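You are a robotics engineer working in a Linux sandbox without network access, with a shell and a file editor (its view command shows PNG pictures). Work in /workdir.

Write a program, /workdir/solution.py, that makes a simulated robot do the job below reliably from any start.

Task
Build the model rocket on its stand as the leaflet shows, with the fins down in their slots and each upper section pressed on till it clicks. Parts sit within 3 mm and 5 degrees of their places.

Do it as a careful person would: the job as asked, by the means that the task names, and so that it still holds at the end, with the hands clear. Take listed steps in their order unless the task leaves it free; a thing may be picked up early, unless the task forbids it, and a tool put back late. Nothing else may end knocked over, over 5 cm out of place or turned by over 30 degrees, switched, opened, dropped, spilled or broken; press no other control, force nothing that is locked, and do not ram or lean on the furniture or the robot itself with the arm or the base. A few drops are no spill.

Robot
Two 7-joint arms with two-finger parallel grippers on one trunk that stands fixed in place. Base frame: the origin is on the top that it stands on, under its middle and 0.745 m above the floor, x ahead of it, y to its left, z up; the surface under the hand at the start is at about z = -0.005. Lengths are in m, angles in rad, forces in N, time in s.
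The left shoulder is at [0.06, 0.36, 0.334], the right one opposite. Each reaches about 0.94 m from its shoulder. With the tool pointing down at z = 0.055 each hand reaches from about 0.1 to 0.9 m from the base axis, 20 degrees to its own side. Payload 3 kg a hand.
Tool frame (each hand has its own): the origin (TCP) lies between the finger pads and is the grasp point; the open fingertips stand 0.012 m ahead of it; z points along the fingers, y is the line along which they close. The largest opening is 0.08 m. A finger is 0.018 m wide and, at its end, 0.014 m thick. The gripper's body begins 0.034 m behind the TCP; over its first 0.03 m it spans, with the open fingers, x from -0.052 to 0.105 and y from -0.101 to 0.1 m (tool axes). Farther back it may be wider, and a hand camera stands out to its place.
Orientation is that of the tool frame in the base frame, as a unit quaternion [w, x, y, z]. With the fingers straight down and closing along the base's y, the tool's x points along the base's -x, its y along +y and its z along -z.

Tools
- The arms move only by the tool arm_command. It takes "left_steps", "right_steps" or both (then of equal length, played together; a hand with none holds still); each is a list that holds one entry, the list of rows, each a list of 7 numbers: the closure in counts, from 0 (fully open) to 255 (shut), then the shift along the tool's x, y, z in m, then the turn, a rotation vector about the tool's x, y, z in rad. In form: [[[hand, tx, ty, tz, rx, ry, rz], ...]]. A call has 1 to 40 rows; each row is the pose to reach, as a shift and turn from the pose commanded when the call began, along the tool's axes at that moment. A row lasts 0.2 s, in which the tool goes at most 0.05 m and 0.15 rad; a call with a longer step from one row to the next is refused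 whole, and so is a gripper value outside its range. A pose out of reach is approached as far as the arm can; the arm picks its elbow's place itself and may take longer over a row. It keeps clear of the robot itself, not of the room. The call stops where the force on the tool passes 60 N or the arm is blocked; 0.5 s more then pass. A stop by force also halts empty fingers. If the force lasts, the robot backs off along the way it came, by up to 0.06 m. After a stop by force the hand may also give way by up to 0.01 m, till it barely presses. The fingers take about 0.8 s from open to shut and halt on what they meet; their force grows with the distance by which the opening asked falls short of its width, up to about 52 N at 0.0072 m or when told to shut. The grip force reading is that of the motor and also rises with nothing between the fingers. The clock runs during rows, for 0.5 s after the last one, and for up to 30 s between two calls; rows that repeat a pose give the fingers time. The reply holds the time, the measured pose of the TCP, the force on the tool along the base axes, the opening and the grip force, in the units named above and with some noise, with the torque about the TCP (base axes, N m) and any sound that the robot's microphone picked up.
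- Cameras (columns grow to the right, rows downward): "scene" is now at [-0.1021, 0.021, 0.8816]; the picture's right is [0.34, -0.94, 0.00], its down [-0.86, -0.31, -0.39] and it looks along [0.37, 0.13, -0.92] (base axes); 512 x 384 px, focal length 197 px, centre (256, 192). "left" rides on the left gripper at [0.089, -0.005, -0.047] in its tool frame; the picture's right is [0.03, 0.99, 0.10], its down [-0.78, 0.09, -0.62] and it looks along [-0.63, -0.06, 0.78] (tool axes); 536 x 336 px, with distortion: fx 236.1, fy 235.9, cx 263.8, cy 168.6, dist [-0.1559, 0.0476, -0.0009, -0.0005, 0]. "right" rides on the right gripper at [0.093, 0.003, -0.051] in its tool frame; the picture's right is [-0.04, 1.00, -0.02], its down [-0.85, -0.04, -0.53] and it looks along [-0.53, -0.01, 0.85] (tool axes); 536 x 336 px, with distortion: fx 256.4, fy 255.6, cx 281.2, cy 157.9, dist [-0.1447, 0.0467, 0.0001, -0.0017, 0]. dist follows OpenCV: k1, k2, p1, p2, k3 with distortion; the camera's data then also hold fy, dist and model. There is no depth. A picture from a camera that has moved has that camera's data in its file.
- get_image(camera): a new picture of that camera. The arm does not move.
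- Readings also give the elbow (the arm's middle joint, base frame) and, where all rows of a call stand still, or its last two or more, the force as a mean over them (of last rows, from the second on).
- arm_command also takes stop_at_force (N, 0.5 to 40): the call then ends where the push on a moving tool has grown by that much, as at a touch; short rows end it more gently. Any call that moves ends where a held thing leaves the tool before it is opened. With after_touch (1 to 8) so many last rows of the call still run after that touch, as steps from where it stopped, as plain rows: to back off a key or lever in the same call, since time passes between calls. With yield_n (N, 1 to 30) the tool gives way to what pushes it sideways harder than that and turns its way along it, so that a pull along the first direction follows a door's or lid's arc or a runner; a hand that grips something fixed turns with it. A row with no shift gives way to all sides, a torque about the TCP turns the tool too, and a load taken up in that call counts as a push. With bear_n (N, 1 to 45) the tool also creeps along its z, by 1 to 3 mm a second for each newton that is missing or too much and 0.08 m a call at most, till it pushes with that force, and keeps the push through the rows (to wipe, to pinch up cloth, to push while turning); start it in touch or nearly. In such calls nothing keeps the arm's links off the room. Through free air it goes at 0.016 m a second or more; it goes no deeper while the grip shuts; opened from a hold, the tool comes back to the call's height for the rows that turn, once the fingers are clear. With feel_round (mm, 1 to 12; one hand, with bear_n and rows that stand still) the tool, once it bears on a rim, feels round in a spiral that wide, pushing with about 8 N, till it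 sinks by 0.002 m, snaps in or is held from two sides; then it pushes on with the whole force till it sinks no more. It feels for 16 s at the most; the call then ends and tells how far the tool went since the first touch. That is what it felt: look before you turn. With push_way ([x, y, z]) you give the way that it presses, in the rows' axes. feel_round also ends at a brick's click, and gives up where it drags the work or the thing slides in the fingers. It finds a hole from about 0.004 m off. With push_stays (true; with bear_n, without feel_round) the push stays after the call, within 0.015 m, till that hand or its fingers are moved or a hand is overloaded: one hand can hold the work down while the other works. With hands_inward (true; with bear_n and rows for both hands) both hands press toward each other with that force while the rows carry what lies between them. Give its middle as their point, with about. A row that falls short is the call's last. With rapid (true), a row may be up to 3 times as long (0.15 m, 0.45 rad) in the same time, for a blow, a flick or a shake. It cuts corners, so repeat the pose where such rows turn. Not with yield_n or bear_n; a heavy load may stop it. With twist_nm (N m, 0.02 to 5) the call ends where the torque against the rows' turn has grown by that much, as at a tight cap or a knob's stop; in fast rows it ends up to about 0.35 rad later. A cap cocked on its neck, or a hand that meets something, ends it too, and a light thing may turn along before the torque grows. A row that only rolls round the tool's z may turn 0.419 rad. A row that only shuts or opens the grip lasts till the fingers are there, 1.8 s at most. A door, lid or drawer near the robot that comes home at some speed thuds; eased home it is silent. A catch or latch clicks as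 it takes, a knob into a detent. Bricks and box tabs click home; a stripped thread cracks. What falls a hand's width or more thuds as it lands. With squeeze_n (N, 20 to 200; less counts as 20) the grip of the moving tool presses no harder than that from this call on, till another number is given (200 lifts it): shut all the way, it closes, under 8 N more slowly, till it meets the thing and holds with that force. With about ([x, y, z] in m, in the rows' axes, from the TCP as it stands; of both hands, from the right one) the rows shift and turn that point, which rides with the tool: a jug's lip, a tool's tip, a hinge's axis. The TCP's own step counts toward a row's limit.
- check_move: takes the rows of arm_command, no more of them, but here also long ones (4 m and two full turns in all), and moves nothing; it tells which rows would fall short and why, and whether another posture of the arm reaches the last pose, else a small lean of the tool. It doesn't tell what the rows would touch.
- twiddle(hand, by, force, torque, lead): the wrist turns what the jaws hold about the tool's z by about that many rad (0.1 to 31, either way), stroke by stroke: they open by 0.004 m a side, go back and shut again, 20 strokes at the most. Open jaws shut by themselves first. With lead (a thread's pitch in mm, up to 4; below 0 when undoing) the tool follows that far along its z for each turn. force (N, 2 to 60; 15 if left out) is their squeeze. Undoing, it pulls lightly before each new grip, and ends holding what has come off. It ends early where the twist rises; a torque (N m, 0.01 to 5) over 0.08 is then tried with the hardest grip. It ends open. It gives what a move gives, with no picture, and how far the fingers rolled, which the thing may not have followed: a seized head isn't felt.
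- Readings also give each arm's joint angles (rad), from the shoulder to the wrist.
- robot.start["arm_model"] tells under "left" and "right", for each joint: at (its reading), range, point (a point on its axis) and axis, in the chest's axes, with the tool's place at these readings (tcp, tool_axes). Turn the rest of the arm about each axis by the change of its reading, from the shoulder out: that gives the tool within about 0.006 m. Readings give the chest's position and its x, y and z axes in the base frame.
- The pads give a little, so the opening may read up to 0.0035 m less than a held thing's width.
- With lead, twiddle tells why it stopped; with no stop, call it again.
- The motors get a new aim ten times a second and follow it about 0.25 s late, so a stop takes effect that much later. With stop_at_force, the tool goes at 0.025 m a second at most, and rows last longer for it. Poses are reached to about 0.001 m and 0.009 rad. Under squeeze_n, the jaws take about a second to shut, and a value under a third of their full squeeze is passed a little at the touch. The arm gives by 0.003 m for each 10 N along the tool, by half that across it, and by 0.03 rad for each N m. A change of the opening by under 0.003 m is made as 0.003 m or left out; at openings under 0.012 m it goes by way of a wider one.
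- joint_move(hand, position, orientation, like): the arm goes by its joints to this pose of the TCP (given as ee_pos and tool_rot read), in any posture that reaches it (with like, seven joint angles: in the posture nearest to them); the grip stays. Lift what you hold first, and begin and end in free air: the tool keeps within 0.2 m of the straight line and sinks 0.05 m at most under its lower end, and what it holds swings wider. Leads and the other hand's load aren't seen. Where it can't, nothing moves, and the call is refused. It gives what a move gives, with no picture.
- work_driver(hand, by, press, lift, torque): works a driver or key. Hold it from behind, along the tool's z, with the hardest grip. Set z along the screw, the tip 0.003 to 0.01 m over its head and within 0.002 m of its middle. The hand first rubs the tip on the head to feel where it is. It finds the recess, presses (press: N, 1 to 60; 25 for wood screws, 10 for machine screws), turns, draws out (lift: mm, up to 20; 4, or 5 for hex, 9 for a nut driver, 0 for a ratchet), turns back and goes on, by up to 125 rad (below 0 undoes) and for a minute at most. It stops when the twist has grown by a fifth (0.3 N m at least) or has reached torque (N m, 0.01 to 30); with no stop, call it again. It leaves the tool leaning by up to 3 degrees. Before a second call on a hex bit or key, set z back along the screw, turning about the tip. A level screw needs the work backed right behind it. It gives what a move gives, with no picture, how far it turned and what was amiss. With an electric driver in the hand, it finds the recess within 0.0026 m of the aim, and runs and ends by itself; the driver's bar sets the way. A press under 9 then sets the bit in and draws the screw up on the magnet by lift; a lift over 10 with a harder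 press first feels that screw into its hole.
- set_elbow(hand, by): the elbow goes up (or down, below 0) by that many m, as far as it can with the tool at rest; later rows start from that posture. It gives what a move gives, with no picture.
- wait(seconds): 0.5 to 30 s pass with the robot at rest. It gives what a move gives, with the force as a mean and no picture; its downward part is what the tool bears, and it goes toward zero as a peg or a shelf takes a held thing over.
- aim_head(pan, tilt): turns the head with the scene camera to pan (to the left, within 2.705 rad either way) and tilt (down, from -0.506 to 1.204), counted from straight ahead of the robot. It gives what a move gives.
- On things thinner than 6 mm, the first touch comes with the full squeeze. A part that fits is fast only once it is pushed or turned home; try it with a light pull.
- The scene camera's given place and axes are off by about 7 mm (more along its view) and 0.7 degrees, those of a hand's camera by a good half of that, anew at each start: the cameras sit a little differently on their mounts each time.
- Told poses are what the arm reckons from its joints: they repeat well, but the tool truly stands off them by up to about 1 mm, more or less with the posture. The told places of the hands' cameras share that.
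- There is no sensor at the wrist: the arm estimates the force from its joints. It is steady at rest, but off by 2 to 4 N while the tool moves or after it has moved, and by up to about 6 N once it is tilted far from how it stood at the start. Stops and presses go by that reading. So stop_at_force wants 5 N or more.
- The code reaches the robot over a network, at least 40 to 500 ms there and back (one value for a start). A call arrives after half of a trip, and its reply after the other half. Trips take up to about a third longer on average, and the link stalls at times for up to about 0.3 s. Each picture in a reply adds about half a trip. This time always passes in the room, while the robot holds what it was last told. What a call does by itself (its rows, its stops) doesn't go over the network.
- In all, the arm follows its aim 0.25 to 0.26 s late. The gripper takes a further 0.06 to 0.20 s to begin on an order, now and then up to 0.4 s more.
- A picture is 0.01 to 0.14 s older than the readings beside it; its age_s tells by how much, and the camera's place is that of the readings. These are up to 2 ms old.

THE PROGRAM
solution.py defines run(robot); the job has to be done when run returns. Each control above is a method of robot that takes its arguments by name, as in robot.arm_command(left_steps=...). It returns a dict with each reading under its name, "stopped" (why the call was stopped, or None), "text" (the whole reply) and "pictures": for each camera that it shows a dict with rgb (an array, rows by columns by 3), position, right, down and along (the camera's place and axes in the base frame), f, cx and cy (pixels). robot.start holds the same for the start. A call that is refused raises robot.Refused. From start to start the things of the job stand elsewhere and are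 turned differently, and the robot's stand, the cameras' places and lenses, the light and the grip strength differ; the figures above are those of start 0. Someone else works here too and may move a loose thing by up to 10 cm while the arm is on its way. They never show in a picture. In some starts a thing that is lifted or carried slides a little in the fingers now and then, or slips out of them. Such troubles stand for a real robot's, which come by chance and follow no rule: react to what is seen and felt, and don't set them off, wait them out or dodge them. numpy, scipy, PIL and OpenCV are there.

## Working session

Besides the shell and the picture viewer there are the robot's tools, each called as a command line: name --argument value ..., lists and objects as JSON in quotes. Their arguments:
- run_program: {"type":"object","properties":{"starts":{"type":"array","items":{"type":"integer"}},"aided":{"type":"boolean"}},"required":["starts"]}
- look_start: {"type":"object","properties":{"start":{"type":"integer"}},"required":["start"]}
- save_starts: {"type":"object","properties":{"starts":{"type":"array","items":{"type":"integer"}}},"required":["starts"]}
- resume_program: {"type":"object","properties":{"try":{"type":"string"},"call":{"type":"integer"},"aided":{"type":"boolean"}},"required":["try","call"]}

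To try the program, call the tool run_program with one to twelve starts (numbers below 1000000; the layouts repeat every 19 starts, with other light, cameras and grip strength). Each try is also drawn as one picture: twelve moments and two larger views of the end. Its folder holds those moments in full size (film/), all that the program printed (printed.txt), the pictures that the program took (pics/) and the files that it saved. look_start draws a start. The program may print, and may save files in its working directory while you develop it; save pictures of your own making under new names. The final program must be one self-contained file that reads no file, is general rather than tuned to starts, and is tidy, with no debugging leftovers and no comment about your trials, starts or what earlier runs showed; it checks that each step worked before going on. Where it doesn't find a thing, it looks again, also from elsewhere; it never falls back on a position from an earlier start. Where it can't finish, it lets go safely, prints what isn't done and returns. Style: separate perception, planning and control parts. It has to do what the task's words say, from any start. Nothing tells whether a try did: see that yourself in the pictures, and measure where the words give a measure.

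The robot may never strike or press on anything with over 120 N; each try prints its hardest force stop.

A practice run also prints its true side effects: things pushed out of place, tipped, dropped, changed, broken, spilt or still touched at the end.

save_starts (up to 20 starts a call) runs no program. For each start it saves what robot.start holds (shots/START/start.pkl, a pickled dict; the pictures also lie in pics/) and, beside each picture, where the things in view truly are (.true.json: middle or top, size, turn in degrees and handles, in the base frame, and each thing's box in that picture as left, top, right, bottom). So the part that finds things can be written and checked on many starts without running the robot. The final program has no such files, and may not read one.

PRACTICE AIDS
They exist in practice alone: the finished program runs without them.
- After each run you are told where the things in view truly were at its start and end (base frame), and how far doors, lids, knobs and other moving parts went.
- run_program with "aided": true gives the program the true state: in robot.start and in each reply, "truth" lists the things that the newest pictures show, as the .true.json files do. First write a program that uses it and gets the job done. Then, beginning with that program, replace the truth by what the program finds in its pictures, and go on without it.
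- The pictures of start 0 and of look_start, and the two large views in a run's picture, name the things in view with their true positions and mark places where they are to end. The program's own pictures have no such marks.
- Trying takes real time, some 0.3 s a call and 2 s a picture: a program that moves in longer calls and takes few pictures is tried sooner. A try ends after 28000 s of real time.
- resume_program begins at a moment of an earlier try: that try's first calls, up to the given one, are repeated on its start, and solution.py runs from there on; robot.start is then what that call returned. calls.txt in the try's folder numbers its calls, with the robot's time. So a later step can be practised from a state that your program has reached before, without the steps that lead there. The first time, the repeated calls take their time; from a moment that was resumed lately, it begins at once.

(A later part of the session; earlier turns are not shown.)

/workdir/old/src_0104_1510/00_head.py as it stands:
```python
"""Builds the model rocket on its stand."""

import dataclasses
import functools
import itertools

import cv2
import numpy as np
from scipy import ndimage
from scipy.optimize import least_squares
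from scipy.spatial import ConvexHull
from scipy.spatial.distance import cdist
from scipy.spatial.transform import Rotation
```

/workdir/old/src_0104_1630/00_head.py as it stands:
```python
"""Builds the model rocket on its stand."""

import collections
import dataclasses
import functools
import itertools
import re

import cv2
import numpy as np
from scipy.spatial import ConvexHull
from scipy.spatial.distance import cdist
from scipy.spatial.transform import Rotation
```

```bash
''','''        return np.min([self.link_clearance(q, frames), self.hand_clearance(tools), self.headroom(tools)], 0)

    def run(self, q, tools, room, slack):
        """The postures in which the arm follows the tool poses from q on, while it has that room and slack."""
        postures = np.array(list(itertools.accumulate(tools, self.kin.follow, initial=q))[1:])
        there = abs(self.kin.tool(postures) - tools).max((1, 2)) < 0.002
        return postures[:np.cumprod(there & (self.clearance(postures) > room) & (self.kin.slack(postures) > slack)).sum()]
''')
f='src/60_arm.py'
sub(f,'''    taken: Thing
    seen: Thing
''','''    taken: Thing
    seen: Thing

    @property
    def true_hold(self):
        return dataclasses.replace(self.hold, pose=inv(self.seen.pose))
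''')
sub(f,'''    def check_load(self, stopped):''','''    @property
    def held(self):
        """The part in the hand, in the base frame."""
        return self.load.seen.at(self.tool @ self.load.seen.pose)

    def check_load(self, stopped):''')
f='src/64_body.py'
cut(f,'    def space(self','    def parked','''    def space(self, arm):
        mate = self.arms[other(arm.side)]
        return self.planner.space(arm.side, arm.width, None, arm.load and arm.load.seen, arm_obstacle(mate.kin, mate.q))

''')
cut(f,'    def steer','    def ranked','''    def steer(self, arm, goal):
        """Brings the arm to a posture through free space, with a new way whenever it strays."""
        plain, longest = self.space(arm), 4.0
        wary = self.planner.wary(plain)
        for attempt in range(6):
            way = wary.clearance(np.array([arm.q, goal])).min() > 0.004 and Router(wary, arm.q, goal, attempt).find(80)
            way = way or Router(plain, arm.q, goal, attempt).find(400)
            if way is None:
                break
            for q in [q for a, b in zip(way, way[1:]) for q in hops(arm.kin, a, b, longest)]:
                length = abs(arm.q - q).max()
                if not arm.hop(q) or abs(arm.q - q).max() > 0.4:
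                    longest = max(0.6 * length, 0.2)
                    break
            if abs(arm.aim - arm.kin.tool(goal)).max() < MM:
                return
        raise Trouble(f"the {arm.side} arm finds no way")

    def free_run(self, arm, way):
        """Poses along a straight way from the hand, and their postures, as far as that gets no tighter."""
        space = self.space(arm)
        tools = np.array(between(arm.aim, shift(way) @ arm.aim, 0.015, 1))
        postures = space.run(arm.q, tools, min(space.clearance(arm.q[None])[0] - MM, 2 * MM), 0.05)
        return tools[:len(postures)], postures

    def draw_back(self, arm):
        """Moves a hand that is close to something back along its fingers."""
        tools = self.free_run(arm, -STAND_OFF * arm.aim[:3, 2])[0]
        if len(tools) and self.space(arm).clearance(arm.q[None])[0] < Router.ROOM:
            arm.move(tools[-1], speed=0.06)

    def rise(self, arm):
        """Lifts the hand out of the room that the rocket may take, if it can."""
        tools, postures = self.free_run(arm, 0.27 * UP)
        clear = self.planner.wary(self.space(arm)).clearance(np.vstack([arm.q, postures])) > 0.008
        if clear.argmax() > 0 and arm.reaches(tools[clear.argmax() - 1]):
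            arm.move(tools[clear.argmax() - 1], speed=0.2)

''')
cut(f,'    def look(self','    def overview','''    def look(self, arm):
        """A view from the arm's camera. A held part is refitted in it, and hides what is behind."""
        view, load = arm.look(), arm.load
        if load:
            load.seen, slid = GripFit(load.taken, view, self.scene.others()).solve()
            load.taken = load.seen if slid else load.taken
            view.screens.append(load.seen.at(view.tool @ load.seen.pose))
        return view

    def look_at(self, target, distance, count=3, suits=lambda way: True, earlier=()):
        """Up to that many views of the target, from other sides than each other and the earlier ones."""
        arms = [arm for arm in self.arms.values() if arm.load] or self.arms.values()
        views = []

        def fresh(way):
            return suits(way) and all(angle_between(way, view.eye - target) > 0.65 for view in (*earlier, *views))

        for far in (1, 1, 1, 1.3, 1.6, 2)[3 - count:]:
            if len(views) < count:
                views += self.look_from([choice for arm in arms for choice in self.ranked(
                    arm, self.planner.lookouts(arm.side, arm.mount, target, distance * far, fresh, arm.load))])
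        return views

''')
cut(f,'        scene.survey(views)\n        scene.clutter',None,'''        scene.survey(views, KIT)
        scene.clutter = find_clutter(scene.floor, views, scene.others())
        for _ in range(3):
            self.search(STAND.name)
            views = self.stereo_views(scene.rocket.middle)
            if views and scene.track(STAND.name, views):
                return scene.gauge(views) if len(views) > 1 else None
            scene.lose(STAND.name)
        raise Stuck("the stand cannot be made out")

    def stereo_views(self, target):
        """A view of the target and more from either side with the hand not turned: they give true sizes."""
        views = self.look_at(target, 0.19, 1)
        arm = min(self.arms.values(), key=self.parked)
        for tool in [view.tool @ shift(0, aside, 0) for view in views for aside in (0.09, -0.09)]:
            views += self.look_from(self.ranked(arm, arm.kin.postures(tool[None], 60, 0.15)[0]))
        return views

    def search(self, name):
        """Looks for a missing thing: where it was last seen, then all over the table, then into its corners."""
        scene = self.scene
        hint = scene.lost.get(name) or name in FINS and scene.things.get(HOLDER.name)
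        names = scene.loose(FIN) if name in FINS else [name]
        if name not in scene.things and hint:
            self.search_round(names, hint.middle)
        if name not in scene.things:
            scene.survey([view for arm in self.arms.values() for view in self.overview(arm)], names)
        for spot in itertools.product((0.35, 0.1), (0, 0.2, -0.2, 0.5, -0.5)):
            if name not in scene.things:
                self.search_round(names, np.array(spot))
        if name not in scene.things:
            raise Stuck(f"{name} is nowhere to be seen")

    def search_round(self, names, spot):
        """Looks round a spot from three sides. The stand is so large that one may do."""
        views = []
        for count in (1, 2) if STAND.name in names else (3,):
            views += self.look_at(np.r_[spot[:2], self.scene.floor + 0.02], 0.33, count, earlier=views)
            if views:
                self.scene.survey(views, names, around(spot, 0.2))
            if all(name in self.scene.things for name in names):
                return


''')
open('src/70_job.py','w').write('''# ======================================================================================
# CONTROL: joining a held part to the rocket
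# ======================================================================================

class Joiner:
    """Brings the part in an arm's hand from above its place down into the rocket."""

    PECKS = 25
    ENTRY = 0.0065   # a part that sinks that far past the rim of its base has entered

    def __init__(self, body, arm, station):
        self.body, self.scene, self.arm, self.load = body, body.scene, arm, arm.load
        self.kind, self.planned = PARTS[arm.load.name], station.part
        self.depth = JOINTS[self.kind].depth * MM * self.scene.size
        self.base = self.scene.base(self.kind)

    @property
    def mouth(self):
        """The part's pose as it is about to enter."""
        return raised(self.scene.seat(self.kind, self.planned, self.base), self.depth)

    def tool_over(self, gap):
        return raised(self.mouth, gap) @ inv(self.load.seen.pose)

    def offset(self, tool):
        """Where the part's foot is from the mouth, for that pose of the tool."""
        return (tool @ self.load.seen.pose - self.mouth)[:3, 3]

    def sight(self, views):
        """Adds a view and refits the base in all of them; False if they do not show the rocket."""
        views.append(self.body.look(self.arm))
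        shown = self.scene.track(STAND.name, views)
        self.base = self.scene.base(self.kind, views)
        return shown

    def line_up(self, sure):
        """Brings the part close over the mouth; sure tells that the rocket has just been seen."""
        views = []
        for gap in (0.018, 0.005):
            if not self.arm.move(self.tool_over(gap), stop_at_force=8):
                raise Moved(STAND.name)
            shown = self.sight(views)
            glimpse = len(views) == 1 and len(Trace(views[0], self.scene.rocket).points) < 80
            if not (shown or sure or glimpse):
                raise Moved(STAND.name)
            if angle_between(self.mouth[:3, 0], self.planned[:3, 0]) > 0.15:
                raise Shifted(CAN.name)

    def miss_in_touch(self):
        """How far the part is off sideways while it rests on the rim, which settles how far off the camera it is."""
        views = []
        self.sight(views)
        offset, ray = self.offset(views[0].tool), unit(self.mouth[:3, 3] - views[0].eye)
        return (offset - ray * ray[2] * offset[2] / (ray[2] ** 2 + 0.13)) * [1, 1, 0]

    def enter(self):
        """Lowers the part gently; where it lands on the rim, lifts it and tries the next likeliest spot."""
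        arm, play = self.arm, (0.4 if self.kind is FIN else 1.4) * MM
        spots = lattice([4 * play, 4 * play, 0], play / 3)
        belief = (1 + (norm(spots) / play) ** 2) ** -2.0
        target, goal = spots[0], self.tool_over(0)
        for _ in range(self.PECKS):
            arm.move(raised(goal, 0.003))
            arm.move(raised(goal, -self.ENTRY), speed=0.006, stop_at_force=6 if self.kind is FIN else 11)
            if self.offset(arm.tool)[2] < -0.6 * self.ENTRY:
                return
            miss = self.miss_in_touch()
            belief *= 1 - 0.9 * np.exp(-(norm(spots - miss) / play) ** 4)
            foot = (self.offset(arm.aim) + 0.8 * (target - miss) - target) * [1, 1, 0]
            target = spots[(np.exp(-(cdist(spots, spots) / play) ** 2) @ belief).argmax()]
            goal = shift(foot + target) @ self.tool_over(0)
            arm.move(raised(arm.aim, 0.003))
        raise Trouble(f"{self.load.name} does not go in")

    def lower(self):
        """Guides the part down till it stops."""
        for force in (8, 10, 12):
            way = self.depth + self.offset(self.arm.aim)[2] + 0.008
            if self.arm.move(raised(self.arm.aim, -way), speed=0.01, stop_at_force=force):
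                raise Moved(STAND.name)
            if self.depth + self.offset(self.arm.tool)[2] < 0.0035:
                return

    def back_out(self):
        self.arm.move(raised(self.arm.aim, max(HOVER - self.offset(self.arm.aim)[2], 0.01)), speed=0.04)


def press(arm):
    """Pushes down harder and harder till something clicks; False if nothing does."""
    clicks = arm.clicks
    for force in (20, 32, 40):
        if arm.move(raised(arm.aim, -0.018), speed=0.006, stop_at_force=force) or arm.clicks > clicks:
            return arm.clicks > clicks
    touch, resting = arm.aim, arm.force[2]
    for depth in np.arange(5, 19) * MM:
        if not arm.move(raised(touch, -depth), speed=0.01) or arm.clicks > clicks or arm.force[2] - resting > 48:
            break
    arm.move(touch, speed=0.03)
    return arm.clicks > clicks


# ======================================================================================
# CONTROL: handling the parts
# ======================================================================================

class Handler:
    """Takes, carries, fits and leaves single parts."""

    def __init__(self, body):
        self.body, self.arms, self.scene, self.planner = body, body.arms, body.scene, body.planner

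    def reach(self, name, station):
        """Brings the open hand to the station, keeping the thing in view on the way; returns the arm."""
        arm, planned = self.arms[station.side], self.scene.things[name]
        arm.grip(station.hold.opening)
        self.body.travel(arm, station.back)
        if not arm.reaches(station.tool):
            raise Trouble(f"the {arm.side} arm does not reach {name}")
        views = []
        for back in (0.035, 0.0):
            views.append(arm.look())
            if not self.scene.track(name, views):
                raise Moved(name)
            now = self.scene.things[name].pose
            goal = (now if planned.kind is FIN else aligned(now, planned.pose)) @ inv(planned.pose) @ station.tool
            if (abs(to_step(inv(station.tool) @ goal)) > [0.008] * 3 + [0.12] * 3).any():
                raise Shifted(name)
            short = max(back, 0.004 * station.hold.by_edges)
            arm.move(*[goal @ shift(0, 0, -way) for way in (back + 0.03, short)], stop_at_force=8)
            if norm((arm.tool - goal)[:3, 3]) > short + 0.003:
                raise Trouble(f"the hand has met something before {name}")
        if station.hold.by_edges:
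            arm.move(raised(arm.aim, -0.013), speed=0.005, stop_at_force=6)
            arm.move(raised(arm.aim, 0.0008))
        return arm

    def close_on(self, arm, name, hold, part):
        """Shuts the fingers on the part and returns it as their load."""
        arm.grip(0.0)
        if abs(arm.width - hold.width + MM) > 2 * MM + 0.1 * hold.width:
            arm.grip(hold.opening)
            raise Trouble(f"the fingers have not closed on {name}")
        part = between_pads(part.at(inv(arm.tool) @ part.pose), hold)
        return Load(name, hold, part, part)

    def take(self, name, station):
        """Grips the part, lifts it and sees how it lies in the fingers; returns the arm."""
        arm = self.reach(name, station)
        arm.load = self.close_on(arm, name, station.hold, self.scene.things[name])
        del self.scene.things[name]
        arm.move(raised(arm.aim, 0.015), speed=0.03)
        arm.move(raised(arm.aim, HOVER + 0.005))
        self.body.look(arm)
        return arm

    def hand_over(self, giver, berth):
        """Passes a fin that is held by its edges to the other hand, which takes it by its faces."""
        name, taker = giver.load.name, self.arms[other(giver.side)]
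        stations = self.planner.exchange(giver.side, name, giver.load.true_hold, berth)
        if stations is None:
            raise Trouble(f"{name} cannot be passed from hand to hand")
        giving, taking = stations
        self.body.travel(giver, giving.high)
        self.body.look(giver)
        if hands_apart(giver.load.true_hold, taking.hold) < 0.003:
            raise Trouble(f"{name} has slid too far for the other hand")
        giver.move(giving.part @ giver.load.true_hold.pose)
        taker.grip(taking.hold.opening)
        self.body.steer(taker, taking.back)
        if not taker.move(taking.tool, stop_at_force=8):
            self.planner.failures.append(taking)
            raise Trouble(f"the {taker.side} hand does not get to {name}")
        taker.load, giver.load, hold = self.close_on(taker, name, taking.hold, giver.held), None, giver.load.hold
        giver.grip(hold.opening)
        giver.move(giver.aim @ shift(0, 0, -STAND_OFF))
        self.body.look(taker)
        return taker

    def carry(self, arm, berth):
        """Brings the held part over one of the berth's poses and returns that station."""
        load = arm.load
        for _ in range(4):
            station = self.planner.place(arm.side, load.name, load.true_hold, berth)
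            if station is None:
                break
            self.body.travel(arm, station.high)
            self.body.look(arm)
            slid = (abs(to_step(load.seen.pose @ station.hold.pose)) > [0.004] * 3 + [0.06] * 3).any()
            if not slid and arm.reaches(station.tool):
                return station
            if not slid:
                self.planner.failures.append(station)
        raise Trouble(f"{load.name} cannot be brought there as it is held")

    def join(self, arm):
        """Fits the held part into the rocket, pressing it on if it is one that clicks, and lets go."""
        kind, clicks, sure = PARTS[arm.load.name], arm.clicks, False
        self.body.rise(arm)
        for last in (False, False, False, True):
            joiner = Joiner(self.body, arm, self.carry(arm, self.planner.berth(kind)))
            try:
                joiner.line_up(sure)
                joiner.enter()
                joiner.lower()
                break
            except Dropped:
                raise
            except Trouble as trouble:
                joiner.back_out()
                if last or not isinstance(trouble, (Moved, Shifted)):
                    raise
                print(f"Looking again: {trouble}.")
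                if isinstance(trouble, Moved):
                    self.body.rise(arm)
                    self.scene.lose(STAND.name)
                    self.body.search(STAND.name)
                    sure = True
        if JOINTS[kind].clicks and arm.clicks == clicks:
            press(arm)
        self.let_go(arm)

    def put_down(self, arm, berth):
        station = self.carry(arm, berth)
        arm.move(raised(station.tool, 0.008), stop_at_force=8)
        arm.move(raised(station.tool, -0.01), speed=0.008, stop_at_force=5)
        self.let_go(arm)

    def let_go(self, arm):
        """Opens the fingers and draws the hand back. The part is noted where it was held."""
        load = arm.load
        self.scene.things[load.name], arm.load = arm.held, None
        arm.grip(load.hold.opening)
        self.body.draw_back(arm)

    def free_hands(self):
        """Gets the hands clear after a failure: a part that one still holds goes onto the table."""
        for arm in sorted(self.arms.values(), key=lambda arm: arm.load is not None):
            if arm.load is None:
                self.body.draw_back(arm)
            else:
                name = arm.load.name
                poses = self.planner.resting_poses(name, PARTS[name].rests, arm.tool[:3, 3])
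                self.put_down(arm, Berth(poses.reshape(-1, 4, 4)))

    def push_home(self, name, station):
        """Pushes down a part that sits too high or has not clicked."""
        arm = self.reach(name, station)
        clicks = arm.clicks
        if station.hold.width:
            arm.grip(0.0)
        arm.move(raised(arm.aim, -0.06), speed=0.01, stop_at_force=12)
        if JOINTS[PARTS[name]].clicks and arm.clicks == clicks:
            press(arm)
        arm.grip(station.hold.opening)
        self.body.draw_back(arm)

    def turn_can(self, station, angle):
        """Turns the fin can on its pin, with the fins that it has."""
        arm, scene = self.reach(STAND.name, station), self.scene
        self.close_on(arm, CAN.name, station.hold, scene.base(FIN))
        before = arm.tool
        arm.move(arm.aim @ turn("z", -angle), stop_at_force=15)
        turned_by = bearing(arm.tool[:3, 0]) - bearing(before[:3, 0])
        scene.things[STAND.name] = scene.rocket.at(scene.rocket.pose @ turn("z", turned_by))
        arm.grip(station.hold.opening)
        self.body.draw_back(arm)
        if not scene.track(STAND.name, [arm.look()]):
            raise Moved(STAND.name)


# ======================================================================================
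# CONTROL: the job
# ======================================================================================

class Builder:
    """Builds the rocket part by part, in the leaflet's order."""

    STEPS = 14            # the most that are spent on one part
    SEATED = 0.0022       # a part that is seen less high over its place is down

    def __init__(self, robot):
        self.body = Body(robot)
        self.scene, self.planner, self.handler = self.body.scene, self.body.planner, Handler(self.body)
        self.station = None   # where the present step began

    @property
    def clicks(self):
        return sum(arm.clicks for arm in self.body.arms.values())

    def build(self):
        self.body.explore()
        for kind in PARTS.values():
            self.planner.failures.clear()
            clicks = self.clicks
            if not any(self.guarded(self.step, kind, clicks) for _ in range(self.STEPS)):
                raise Stuck(f"the {kind.name} could not be fitted")

    def guarded(self, action, *arguments):
        """Runs the action and takes note of what goes wrong in it."""
        self.station = None
        try:
            return action(*arguments)
        except Trouble as trouble:
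            print(f"Trying again: {trouble}.")
            if isinstance(trouble, Dropped):
                arm, name = trouble.arm, trouble.arm.load.name
                self.scene.things[name], arm.load = arm.held, None
                if not self.scene.over_seat(name):
                    self.scene.lose(name)
            elif isinstance(trouble, Moved):
                self.scene.lose(trouble.name)
            elif self.station and not isinstance(trouble, Shifted):
                self.planner.failures.append(self.station)
            return False

    def step(self, kind, former_clicks):
        """Does the next thing toward fitting a part of that kind; True once it is in the rocket."""
        self.handler.free_hands()
        names = self.scene.loose(kind)
        for name in (STAND.name, *names):
            self.body.search(name)
        for name in filter(self.scene.over_seat, names):
            return self.confirm(name, self.clicks > former_clicks)
        stroke = kind is FIN and self.planner.can_turn()
        if stroke:
            self.station = stroke[0]
            self.handler.turn_can(*stroke)
        else:
            self.bring(names, self.planner.berth(kind))
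        return False

    def bring(self, names, berth):
        """Brings one of the parts to the berth, if need be from hand to hand; else to a better spot on the table."""
        planner, handler = self.planner, self.handler
        stations = {planner.pick(name, berth): name for name in names}
        if not any(stations) and names[0] in FINS:
            stations = {planner.visit(name, edge_holds(self.scene.size)): name for name in names}
        self.station = cheapest(stations)
        if self.station:
            arm = handler.take(stations[self.station], self.station)
            return handler.join(handler.hand_over(arm, berth) if self.station.hold.by_edges else arm)
        for name in names:
            stopover = planner.stopover(name, berth)
            self.station = stopover and planner.pick(name, stopover)
            if self.station:
                return handler.put_down(handler.take(name, self.station), stopover)
        raise Stuck(f"no hand can bring {names[0]} to its place")

    def inspect(self, name):
        """Looks for the part on the rocket; its height over its place."""
        scene, part, views = self.scene, self.scene.things[name], []
        target = part.at(scene.seat(part.kind, part.pose)).middle
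        for count in (1, 2):
            views += self.body.look_at(target, 0.19, count, lambda way: way[2] < 0.85 and (
                part.kind is not FIN or abs(way @ part.pose[:3, 1]) > 0.35), views)
            if not views:
                raise Trouble(f"no hand gets a view of {name}")
            shown = scene.track(STAND.name, views)
            found = scene.on_rocket(name, views)
            if found:
                scene.things[name], height = found
                return height
        raise Moved(name if shown else STAND.name)

    def confirm(self, name, clicked):
        """Whether a part that was let go is down and fast in the rocket; if it is not, it gets a push."""
        if self.inspect(name) < self.SEATED and (clicked or not JOINTS[PARTS[name]].clicks):
            self.scene.build_in(name)
            return True
        self.station = self.planner.visit(name, pushing_holds(self.scene.things[name]))
        if self.station is None:
            raise Trouble(f"no hand can push {name} home")
        self.handler.push_home(name, self.station)
        return False

    def withdraw(self):
        self.handler.free_hands()
        for arm in self.body.arms.values():
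            self.body.park(arm)
        return True


def run(robot):
    builder = Builder(robot)
    try:
        builder.build()
        print("The rocket is built.")
    except (Trouble, Stuck) as trouble:
        left = [name for name in PARTS if name not in builder.scene.built]
        print(f"Not done: {', '.join(left)} not fitted, as {trouble}.")
    if not any(builder.guarded(builder.withdraw) for _ in range(3)):
        print("Not done: the hands are not clear.")
''')
f='src/60_arm.py'
cut(f,'class Dropped','class Stuck','''class Dropped(Trouble):
    """The part has left the hand."""

    def __init__(self, arm):
        super().__init__(f"{arm.load.name} has slipped out of the fingers")
        self.arm = arm


class Moved(Trouble):
    """A thing is not where it was last seen."""

    def __init__(self, name):
        super().__init__(f"{name} is not where it was")
        self.name = name


class Shifted(Trouble):
    """A thing was seen so far from where it was thought to be that the plan no longer holds."""

    def __init__(self, name):
        super().__init__(f"{name} lies a little otherwise")


''')
sub(f,'''raise Dropped(f"{self.load.name} has slipped out of the fingers")''','''raise Dropped(self)''')
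sub('src/26_scene.py','''    def build_in(self''','''    def over_seat(self, name):
        """Whether the part was last seen at its place in the rocket, or on its way down there."""
        part = self.things[name]
        if STAND.name not in self.things:
            return False
        offset = (part.pose - self.seat(part.kind, part.pose))[:3, 3]
        return norm(offset[:2]) < 0.008 and -0.01 < offset[2] < JOINTS[part.kind].depth * MM + 0.03

    def build_in(self''')
E
cat dev/tp.py
```

```text
exec(open('/workdir/dev/load.py').read())
import json
KIND={'rocket stand':STAND,'fin can':CAN,'body tube':TUBE,'payload bay':BAY,'nose cone':CONE,'fin holder':HOLDER,'leaflet':LEAFLET}
start=pickle.load(open('/workdir/shots/0/start.pkl','rb')); KINS={s:Kinematics(start,s) for s in SIDES}
def truth_scene(st):
    L=[]
    for f in glob.glob(f'/workdir/shots/{st}/pics/*.true.json'):
        d=json.load(open(f)); L+=d if isinstance(d,list) else d.get('things',d)
    for f in glob.glob(f'/workdir/runs/00[79]_start{st}/data.pkl'):
        for e in pickle.load(open(f,'rb'))[:10]: L+=e['truth']
    if st==12: L.append(dict(name='fin holder',centre=[.25,-.2,0],size=[.14,.034,.017],yaw=-100,tilt=0))
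    T={(t['name'],tuple(t['centre'])):t for t in L}.values()
    s=[t for t in T if t['name']=='rocket stand'][0]; S=Scene([k.shoulder for k in KINS.values()]); S.floor=s['foot_top_z'][0]; S.size=s['size'][0]/.12
    for t in T:
        if t['name'] not in KIND:
            if t['name']!='rocket fin':
                a,b,c=np.array(t['size'])/2; S.clutter.append(Thing(Kind('clutter',Blocks([box((-a,a),(-b,b),(-c,c))],1,[])),shift(t['centre'])@turn('z',np.radians(t['yaw']))))
            continue
        k=KIND[t['name']]; z={HOLDER:t['size'][0]/.14,LEAFLET:t['size'][0]/.42}.get(k,S.size)
        th=at_rest(k,k.rests[0],z); th=th.at(shift(0,0,S.floor)@turn('z',np.radians(t['yaw']-30*(k is CAN)))@th.pose); th=th.at(shift((t['centre']-th.middle)*[1,1,0])@th.pose)
        if k is LEAFLET: S.leaflets.append(th)
        else: S.things[k.name]=th
    for n,i in zip(FINS,(-1,0,1)): S.things[n]=Thing(FIN,slot_in_holder(S.things[HOLDER.name],i,S.size),S.size)
    return S
def dry(S):
    P=Planner(S,KINS); out=[]
    for n in (CAN.name,*FINS,TUBE.name,BAY.name,CONE.name):
        t=time.time(); b=P.berth(n); p=P.pick(n,b,lambda s,h:0); part=S.things[n]
        if not p:
            r=P.stopover(n,b,lambda s,h:0)
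            if r:
                p=P.pick(n,r,lambda s,h:0); out.append('RELAY %s %.1f %s'%(p.side,p.hold.cost,r.poses[0,:2,3].round(2))); part=S.things[n]=part.at(r.poses[0]); p=P.pick(n,b,lambda s,h:0)
        if p:
            h=Hold(inv(part.pose)@p.part@p.hold.pose,p.hold.width,p.hold.opening); q=P.place(p.side,n,h,b); S.things[n]=part.at(q.part)
            out.append('%s %s h%.1f c%.1f %.0fs'%(n[-3:],p.side[0],p.hold.cost,P.last_cost,time.time()-t))
        else: out.append(n[-3:]+' NONE %.0fs'%(time.time()-t)); S.things[n]=part.at(b.poses[0])
        S.built.append(n)
    return out
if __name__=='__main__':
    for st in range(int(sys.argv[1]),19,2): print(st,' | '.join(dry(truth_scene(st))))
```

```bash
cd /workdir && ls && ls src dev && wc -l src/*.py dev/*.py && cat dev/build.sh && cat src/00_head.py src/10_geometry.py
```

```text
dev
old
pics
runs
shots
solution.py
src
start0
v
dev:
build.sh
cal.pkl
cal.py
collect.py
e1.py
ex.py
fz.py
k.py
lib0.py
load.py
mont.py
mounts.pkl
r0.py
r1.py
selfm.py
show.py
sub.py
t1.py
t2.py
t3.py
t4.py
t5.py
t6.py
t7.py
t8.py
t9.py
th.py
tp.py
tq.py
trace.py
x0.py
z.py
zoom.py

src:
00_head.py
10_geometry.py
20_shapes.py
21_models.py
22_views.py
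23_calib.py
24_fit.py
25_find.py
26_scene.py
40_kin.py
42_space.py
44_plan.py
60_arm.py
64_body.py
70_job.py
    15 src/00_head.py
   118 src/10_geometry.py
   160 src/20_shapes.py
   196 src/21_models.py
   174 src/22_views.py
    56 src/23_calib.py
   116 src/24_fit.py
   227 src/25_find.py
   165 src/26_scene.py
    96 src/40_kin.py
   277 src/42_space.py
   359 src/44_plan.py
   167 src/60_arm.py
   170 src/64_body.py
   392 src/70_job.py
   141 dev/cal.py
    83 dev/collect.py
    48 dev/e1.py
    72 dev/ex.py
    16 dev/fz.py
   423 dev/k.py
    43 dev/lib0.py
    40 dev/load.py
    11 dev/mont.py
     7 dev/r0.py
    26 dev/r1.py
    18 dev/selfm.py
     9 dev/show.py
     4 dev/sub.py
    10 dev/t1.py
    19 dev/t2.py
     9 dev/t3.py
    14 dev/t4.py
    18 dev/t5.py
     9 dev/t6.py
    16 dev/t7.py
     6 dev/t8.py
    10 dev/t9.py
    36 dev/th.py
    40 dev/tp.py
    13 dev/tq.py
    99 dev/trace.py
    11 dev/x0.py
    11 dev/z.py
    14 dev/zoom.py
  3964 total
#!/bin/bash
# usage: dev/build.sh extra files...
cd /workdir
{ cat src/*.py; if [ $# -gt 0 ]; then cat dev/x0.py; echo; sed -n '/^def tile/,/imwrite/p' dev/load.py; cat "$@"; fi; } > solution.py
python3 -c "exec(open('/workdir/solution.py').read())"
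"""Builds the model rocket on its stand."""

import collections
import copy
import dataclasses
import functools
import itertools
import re

import cv2
import numpy as np
from scipy.spatial import ConvexHull
from scipy.spatial.distance import cdist
from scipy.spatial.transform import Rotation

# ======================================================================================
# Geometry helpers. A pose is a 4 x 4 matrix; most helpers also take stacks of poses.
# ======================================================================================

UP = np.array([0.0, 0.0, 1.0])
SIDES = ("left", "right")
THIRD = 2 * np.pi / 3


def other(side):
    return "right" if side == "left" else "left"


def unit(v):
    v = np.asarray(v, float)
    return v / np.maximum(np.linalg.norm(v, axis=-1, keepdims=True), 1e-12)


def norm(v):
    return np.linalg.norm(v, axis=-1)


def wrap(angle, period=2 * np.pi):
    return (angle + period / 2) % period - period / 2


def pose(rotation=None, position=(0, 0, 0)):
    T = np.eye(4)
    if rotation is not None:
        T[:3, :3] = rotation
    T[:3, 3] = position
    return T


def shift(*offset):
    return pose(None, offset[0] if len(offset) == 1 else offset)


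def raised(T, height):
    return shift(0, 0, height) @ T


def resized(T, size):
    return pose(T[:3, :3], T[:3, 3] * size)


def turn(axis, angle):
    """Turn about the axis 'x', 'y' or 'z'; an array of angles gives a stack."""
    angle = np.asarray(angle, float)
    i, j = {"x": (1, 2), "y": (2, 0), "z": (0, 1)}[axis]
    T = np.zeros(angle.shape + (4, 4))
    T[...] = np.eye(4)
    T[..., i, i] = T[..., j, j] = np.cos(angle)
    T[..., j, i] = np.sin(angle)
    T[..., i, j] = -T[..., j, i]
    return T


def inv(T):
    out = np.zeros_like(T)
    out[..., :3, :3] = np.swapaxes(T[..., :3, :3], -1, -2)
    out[..., :3, 3] = -(out[..., :3, :3] @ T[..., :3, 3:])[..., 0]
    out[..., 3, 3] = 1
    return out


def apply(T, points):
    return np.asarray(points, float) @ T[:3, :3].T + T[:3, 3]


def from_step(step):
    """Pose of a shift (first three numbers) and a rotation vector (last three)."""
    return pose(cv2.Rodrigues(np.asarray(step[3:6], float))[0], step[:3])


def to_step(T):
    return np.r_[T[:3, 3], Rotation.from_matrix(T[:3, :3]).as_rotvec()]


def between(A, B, step, angle):
    """Poses on the straight way from A to B, at most that far apart; B is the last."""
    way = to_step(inv(A) @ B)
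    count = max(1, int(np.ceil(max(norm(way[:3]) / step, norm(way[3:]) / angle))))
    return [A @ from_step(way * (i + 1) / count) for i in range(count)]


def frame(z, x_hint, position=(0, 0, 0)):
    """Pose with that z axis whose x axis lies nearest to the hint."""
    z = unit(z)
    y = np.cross(z, x_hint)
    y = unit(y if norm(y) > 1e-6 else np.cross(z, np.roll(x_hint, 1)))
    return pose(np.stack([np.cross(y, z), y, z], 1), position)


def aligned(T, like):
    """The pose T, turned about its own z axis to match the other one best."""
    return frame(T[:3, 2], like[:3, 0], T[:3, 3])


def heading(angle):
    return np.array([np.cos(angle), np.sin(angle), 0.0])


def bearing(v):
    return np.arctan2(v[1], v[0])


def angle_between(a, b):
    return np.arccos(np.clip(np.sum(unit(a) * unit(b), -1), -1, 1))


def lattice(reach, step):
    """Offsets on a grid that reaches so far along x, y and z, the smallest first."""
    axes = [np.arange(-round(r / step), round(r / step) + 1) * step for r in reach]
    offsets = np.stack(np.meshgrid(*axes, indexing="ij"), -1).reshape(-1, 3)
    return offsets[np.argsort(norm(offsets), kind="stable")]
```

```bash
cd /workdir && cat src/20_shapes.py src/21_models.py
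```

```text
# ======================================================================================
# PERCEPTION: shapes. A shape gives points on its edges and tells what it hides.
# ======================================================================================

MM = 0.001


def along_lines(lines, spacing):
    """Points and directions along straight lines, keeping off their ends."""
    points, ways = [np.zeros((0, 3))], [np.zeros((0, 3))]
    for a, b in np.asarray(lines, float):
        count = max(1, int(norm(b - a) / spacing + 0.37))
        points.append(a + (b - a) * ((np.arange(count) + 1) / (count + 1))[:, None])
        ways.append(np.tile(unit(b - a), (count, 1)))
    return np.vstack(points), np.vstack(ways)


def loop_lines(corners):
    return list(zip(corners, np.roll(corners, -1, 0)))


def prism(outline, axis, low, high):
    """The two end faces of a convex outline drawn out along an axis."""
    return [np.insert(np.array(outline, float), axis, level, 1) for level in (low, high)]


def box(xs, ys, zs):
    return prism([(xs[0], ys[0]), (xs[1], ys[0]), (xs[1], ys[1]), (xs[0], ys[1])], 2, *zs)


class Blocks:
    """A shape made of convex prisms."""

    def __init__(self, prisms, spacing, lines=None):
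        self.prisms = prisms
        self.corners = np.array([corner for faces in prisms for corner in np.vstack(faces)])
        self.planes = [np.unique(ConvexHull(np.vstack(faces)).equations.round(9), axis=0)
                       for faces in prisms]
        if lines is None:
            lines = [line for a, b in prisms for line in loop_lines(a) + loop_lines(b) + list(zip(a, b))]
        self.points, self.ways = along_lines(lines, spacing)

    def edges(self, eye):
        return self.points, self.ways, np.ones(len(self.points), bool)

    def hides(self, points, eye, grown):
        """Whether the shape, grown by that much, lies between each point and the eye."""
        hidden = np.zeros(len(points), bool)
        for planes in self.planes:
            start = points @ planes[:, :3].T + planes[:, 3] - grown
            rate = (eye - points) @ planes[:, :3].T + 1e-12
            cross = -start / rate
            hidden |= np.where(rate < 0, cross, 0).max(1) < np.where(rate > 0, cross, 1).min(1)
        return hidden


class Turned:
    """A shape turned round its z axis. The side and the rings are (radius, height) pairs."""

    def __init__(self, side, rings, bore=(0.0, 0.0), spacing=1.5 * MM):
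        self.side, self.bore = np.array(side, float), bore
        self.radius, self.height = self.side.max(0)
        round_about = np.arange(24) * np.pi / 12
        hoops = [self.ring(r, z, round_about)[0] for r, z in side]
        self.corners, self.prisms = np.vstack(hoops), list(zip(hoops, hoops[1:]))
        parts = [self.ring(r, z, np.linspace(0, 2 * np.pi, min(120, int(2 * np.pi * r / spacing)), False))
                 for r, z in rings]
        self.points, self.ways = (np.vstack(column) for column in zip(*parts))
        flank = [((r, 0, z), (r2, 0, z2)) for (r, z), (r2, z2) in zip(side, side[1:]) if z2 - z > 0.5 * MM]
        self.flank = along_lines(flank, spacing)

    @staticmethod
    def ring(radius, height, angles):
        c, s = np.cos(angles), np.sin(angles)
        return np.c_[radius * c, radius * s, np.full(len(c), height)], np.c_[-s, c, 0 * c]

    def edges(self, eye):
        (r, _, z), (dr, _, dz) = self.flank[0].T, self.flank[1].T
        cosine = (r + dr / dz * (eye[2] - z)) / max(norm(eye[:2]), 1e-9)
        points, ways, valid = [self.points], [self.ways], [np.ones(len(self.points), bool)]
        for sign in (1, -1):
            angle = bearing(eye) + sign * np.arccos(np.clip(cosine, -1, 1))
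            points.append(np.c_[r * np.cos(angle), r * np.sin(angle), z])
            ways.append(np.c_[dr * np.cos(angle), dr * np.sin(angle), dz])
            valid.append(abs(cosine) < 0.95)
        return np.vstack(points), np.vstack(ways), np.concatenate(valid)

    def radius_at(self, z):
        return np.interp(z, self.side[:, 1], self.side[:, 0])

    def contains(self, points, grown):
        r, z = norm(points[..., :2]), points[..., 2]
        inside = (z > -grown) & (z < self.height + grown) & (r < self.radius_at(z - grown) + grown)
        return inside & ((r > self.bore[0] - grown) | (z > self.bore[1] - grown))

    def hides(self, points, eye, grown):
        rays = unit(eye - points)
        offset = points - UP * self.height / 2
        nearest = -np.sum(offset * rays, 1)
        size = np.hypot(self.radius, self.height / 2) + abs(grown)
        half = np.sqrt(np.maximum(size ** 2 - norm(offset) ** 2 + nearest ** 2, 0))
        first, last = np.maximum(nearest - half, 0), np.minimum(nearest + half, norm(eye - points))
        near = last > first
        steps = first[near, None] + (last - first)[near, None] * np.linspace(0.02, 1, 50) ** 1.4
        hidden = np.zeros(len(points), bool)
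        hidden[near] = self.contains(points[near, None] + rays[near, None] * steps[..., None], grown).any(1)
        return hidden


class SlottedCan(Turned):
    """The fin can: three T-slots run down from its top, the first along its x axis."""

    def __init__(self, radius, shoulder, spigot, height, bore, back, lip, pocket, neck, floor):
        side = [(radius, 0), (radius, shoulder), (spigot, shoulder + 1e-6), (spigot, height)]
        super().__init__(side, side + [(bore, height)], (bore, 1.0), 1.2 * MM)
        self.back, self.lip, self.pocket, self.neck, self.floor = back, lip, pocket, neck, floor
        whole = ~self.in_slot(self.points, -0.7 * MM)
        mouth, rim = np.sqrt(spigot ** 2 - neck ** 2), np.sqrt(radius ** 2 - neck ** 2)
        top = [(mouth, neck), (lip, neck), (lip, pocket), (back, pocket)]
        top = [(x, y, height) for x, y in top + [(x, -y) for x, y in top[::-1]]]
        down = [line for y in (neck, -neck) for line in (
            ((mouth, y, height), (mouth, y, shoulder)), ((mouth, y, shoulder), (rim, y, shoulder)),
            ((rim, y, shoulder), (rim, y, floor)))]
        points, ways = (np.vstack(column) for column in zip(
            along_lines(list(zip(top, top[1:])), 0.9 * MM), along_lines(down, 2 * MM)))
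        thirds = turn("z", np.arange(3) * THIRD)
        self.points = np.vstack([self.points[whole]] + [apply(T, points) for T in thirds])
        self.ways = np.vstack([self.ways[whole]] + [apply(T, ways) for T in thirds])

    def in_slot(self, points, grown):
        angle = wrap(np.arctan2(points[..., 1], points[..., 0]), THIRD)
        r = norm(points[..., :2])
        x, y = r * np.cos(angle), abs(r * np.sin(angle))
        width = np.where(x < self.lip - grown, self.pocket, self.neck) - grown
        return (x > self.back + grown) & (y < width) & (points[..., 2] > self.floor)

    def contains(self, points, grown):
        inside = super().contains(points, grown)
        inside[inside] = ~self.in_slot(points[inside], grown)
        return inside


class Assembly:
    """A shape made of several things."""

    def __init__(self, members):
        self.members = members
        self.corners = np.vstack([member.corners for member in members])

    def edges(self, eye):
        found = []
        for member in self.members:
            points, ways, valid = member.kind.shape.edges(member.local(eye))
            found.append((apply(member.pose, points), ways @ member.pose[:3, :3].T, valid))
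        return [np.concatenate(column) for column in zip(*found)]

    def hides(self, points, eye, grown):
        return np.any([m.kind.shape.hides(m.local(points), m.local(eye), grown) for m in self.members], 0)


# ======================================================================================
# PERCEPTION: the things of the job, in mm at their nominal size
# ======================================================================================

def mm(values):
    return np.array(values, float) * MM


def finger_shape(opening):
    outlines = ([(0, 12), (14, 12), (15, -6), (0, -6)],
                [(8, -6), (17, -6), (27, -24), (27, -36), (17, -36), (15, -20)])
    return Blocks([prism((mm(outline) + [opening / 2, 0]) * [sign, 1], 0, -9.5 * MM, 9.5 * MM)
                   for outline in outlines for sign in (1, -1)], 1.0, [])


def pad_lines(opening):
    """The sharp borders of the finger pads that the hand's own camera sees."""
    lines = mm([((9, 9.3, -5.5), (9, 9.27, 7)), ((8, 7.8, -6), (-8, 7.8, -6)),
                ((7, 1, 11.15), (7, 7, 11.15)), ((-9, 1, -5.25), (-9, 7, -5.25))]) + [0, opening / 2, 0]
    return Blocks([], 0.6 * MM, np.vstack([lines, lines * [1, -1, 1]]))


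def fin_shape():
    """A fin: the back of its bead lies along z, its lower edge along x. The bead's foot tapers."""
    plate = [(4.2, 0), (50.7, 0), (50.7, 15.8), (12.6, 40), (4.2, 40)]
    lines = [((x, -y, z), (x, y, z)) for x, y, z in (
        (1.2, 2.7, 0), (0, 3.9, 40), (50.7, 2, 0), (50.7, 2, 15.8))]
    for t, b, tip in ((2.07, 3.9, 2.7), (-2.07, -3.9, -2.7)):
        chain = [(x, t, z) for x, z in plate] + [(4.2, b, 40), (0, b, 40), (0, b, 3), (1.2, tip, 0)]
        lines += list(zip(chain, chain[1:])) + [((4.2, b, 3), (4.2, b, 40)), ((4.2, b, 3), (4.2, t, 1))]
    bead = box(*mm([(0, 4.2), (-3.9, 3.9), (3, 40)]))
    blade = prism(mm(plate + [(1.2, 40), (1.2, 0)]), 1, *mm([-2.07, 2.07]))
    return Blocks([bead, blade], 1.2 * MM, mm(lines))


def turned(side, rings, bore=(0, 0)):
    return Turned(mm(side), mm(rings), mm(bore))


def lying(height, tilt):
    return shift(0, 0, height * MM) @ turn("y", np.radians(tilt))


def holder_shape():
    """The fin holder: a bar along x, cut by three slots."""
    blocks = [box(*mm([ends, (-17, 17), (0, 17.4)]))
              for ends in ((-70, -52.4), (-47.6, -2.4), (2.4, 47.6), (52.4, 70))]
    return Blocks([box(*mm([(-70, 70), (-17, 17), (0, 17.4)]))], 3 * MM,
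                  [line for _, top in blocks for line in loop_lines(top)])


def easel_shape():
    """A leaflet: a board that leans back over its base plate, the front edge on -y."""
    board = [(-210, -96, 2), (210, -96, 2), (210, 57, 265), (-210, 57, 265)]
    plate = [(210, -96, 2), (210, 96, 2), (-210, 96, 2), (-210, -96, 2)]
    prisms = [prism(mm([(-96, 2), (-92, 0), (60, 263), (57, 265)]), 0, -0.21, 0.21),
              prism(mm([(-92, 0), (94, 0), (22, 195)]), 0, -0.15, 0.15),
              box((-0.21, 0.21), (-0.096, 0.096), (0, 0.002))]
    return Blocks(prisms, 12 * MM, mm(loop_lines(board) + loop_lines(plate)[:3]))


@dataclasses.dataclass(eq=False)
class Kind:
    """A kind of thing.

    clarity is the share of its edges that show from afar. It has its colour at the spots; those
    of a turned shape turn to face the camera. girth bounds the radius of the coloured patch round
    the first spot. rests are the poses in which it can lie on a table, the usual one first."""

    name: str
    shape: object
    clarity: float = 1.0
    colour: str = None
    spots: np.ndarray = None
    girth: tuple = None
    rests: tuple = (np.eye(4),)


def on_axis(*heights):
    return mm([(0, 0, z) for z in heights])


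STAND = Kind("stand", turned(
    [(60.2, 0), (60.2, 14.9), (12.8, 14.91), (12.8, 30.9), (6.9, 30.91), (6.9, 70.1), (5.6, 71.9)],
    [(60.2, 2.2), (60.2, 14.9), (12.8, 15.8), (13, 30.9), (6.9, 30.9), (6.9, 70.1), (5.6, 71.9)]), 0.6)
CAN = Kind("fin can", SlottedCan(*mm([21, 46.8, 18, 58.9, 7.2, 11.1, 16, 4.25, 2.4, 6])),
           0.52, "black", mm([(0, 0, 20), (20, 0, 10), (20, 0, 30), (0, 0, 58)]), (4, 32),
           (np.eye(4), lying(21, 90)))
FIN = Kind("fin", fin_shape(), 0.6, "red",
           mm([(17, 0, 17), (3, 0, 35), (3, 0, 20), (15, 0, 30), (40, 0, 15)]),
           (5, 22), (np.eye(4), *shift(0, 0, 3.9 * MM) @ turn("y", 0.04) @ turn("x", [np.pi / 2, -np.pi / 2])))
TUBE = Kind("body tube", turned(
    [(21.15, 0), (21.15, 85), (16.4, 85.01), (16.4, 96.8)],
    [(21.15, z) for z in (0, 58.2, 67.9, 71.2, 74, 85)] + [(18.5, 0), (16.4, 85), (16.4, 96.8)], (18.4, 14)),
    0.58, "red", mm([(21, 0, 63), (18, 10, 63), (18, -10, 63)]), (1.5, 11), (lying(21, 90), np.eye(4)))
BAY = Kind("payload bay", turned(
    [(20.6, 0), (21, 0.4), (21, 22.8), (16, 42.9), (16, 50.6), (13, 50.61), (13, 60.4)],
    [(21, 0.4), (16.9, 0), (16, 50.6), (13, 50.6), (13, 60.4)], (16.9, 14)),
    0.55, "blue", on_axis(22, 5, 35, 45, 55), (10, 30), (lying(24, 100), lying(21, 90), np.eye(4)))
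CONE = Kind("nose cone", turned(
    [(15.95, 0), (15.95, 19), (15.4, 27), (13.7, 38), (11.5, 48), (8.5, 57), (5.3, 62.5), (2, 65.5)],
    [(15.9, 0), (13.6, 0)], (13.6, 12)),
    0.75, "red", on_axis(20, 4, 32, 45, 57), (9, 24), (lying(16.3, 94), np.eye(4)))
HOLDER = Kind("fin holder", holder_shape(), 0.6, "wood",
              mm([(25, 0, 16)] + [(x, y, 16) for x in (-63, -25, 25, 63) for y in (-9, 9)]), (7, 28))
LEAFLET = Kind("leaflet", easel_shape(), 0.6, "paper",
               mm([(x, -96 + 154 * t, 265 * t) for x in range(-195, 200, 78) for t in (.07, .35, .65, .93)]))


@dataclasses.dataclass
class Joint:
    """A part slides down onto its base by depth, till its origin is at seat; both are in mm."""

    base: Kind
    seat: tuple
    depth: float
    clicks: bool = False


JOINTS = {CAN: Joint(STAND, (0, 0, 31), 41),
          FIN: Joint(CAN, (11.48, 0, 5.5), 53.4),
          TUBE: Joint(CAN, (0, 0, 46.8), 12.1, True),
          BAY: Joint(TUBE, (0, 0, 85), 12, True),
          CONE: Joint(BAY, (0, 0, 50.7), 10, True)}


@dataclasses.dataclass(eq=False)
class Thing:
    """A thing of some kind at a pose; size is its ratio to the nominal size."""

    kind: Kind
    pose: np.ndarray
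    size: float = 1.0

    def scaled(self):
        return self.pose @ np.diag([self.size] * 3 + [1])

    @property
    def corners(self):
        return apply(self.scaled, self.kind.shape.corners)

    def middle(self):
        corners = self.kind.shape.corners
        return apply(self.scaled, (corners.min(0) + corners.max(0)) / 2)

    def reach(self):
        """The radius of a ball round the middle that holds the thing."""
        return norm(np.ptp(self.kind.shape.corners, axis=0)) * self.size / 2

    @property
    def stands_round(self):
        return isinstance(self.kind.shape, Turned) and abs(self.pose[2, 2]) > 0.7

    def members(self):
        """The things that it is made of, each at its own pose."""
        if not isinstance(self.kind.shape, Assembly):
            return [self]
        return [self.at(self.pose @ resized(member.pose, self.size), member.kind)
                for member in self.kind.shape.members]

    def local(self, points):
        """The points in the frame of the thing's nominal shape."""
        return apply(inv(self.pose), points) / self.size

    def at(self, T, kind=None):
        return Thing(kind or self.kind, T, self.size)

    def joined(self, part):
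        """The thing with the part fixed to it."""
        members = [Thing(t.kind, resized(inv(self.pose) @ t.pose, 1 / self.size)) for t in self.members + [part]]
        return self.at(self.pose, dataclasses.replace(self.kind, shape=Assembly(members), clarity=0.55))

    def place(self, *nominal_mm):
        """The pose of a point of the thing, given in mm at the nominal size."""
        return self.pose @ shift(mm(nominal_mm) * self.size)


@functools.lru_cache(maxsize=None)
def fingers(opening_mm):
    return Kind("fingers", finger_shape(opening_mm * MM))


def trunk(shoulders):
    """The robot's mast and the feet of its arms, as things that hide the table."""
    foot = Kind("robot", Blocks([box((-.16, .1), (-.097, .097), (-.01, 0)),
                                 box((-.13, .06), (-.06, .06), (0, .14)),
                                 box((-.05, .05), (-.05, .05), (0, .39))], 1.0, []))
    mast = Kind("robot", Blocks([box((-.045, .045), (-.045, .045), (-.01, .05)),
                                 prism([(-.03, .1), (.02, .1), (-.14, .85), (-.19, .85)], 1, -.02, .02)], 1.0, []))
    return [Thing(mast, np.eye(4))] + [Thing(foot, shift(x, y, 0)) for x, y, _ in shoulders]
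```

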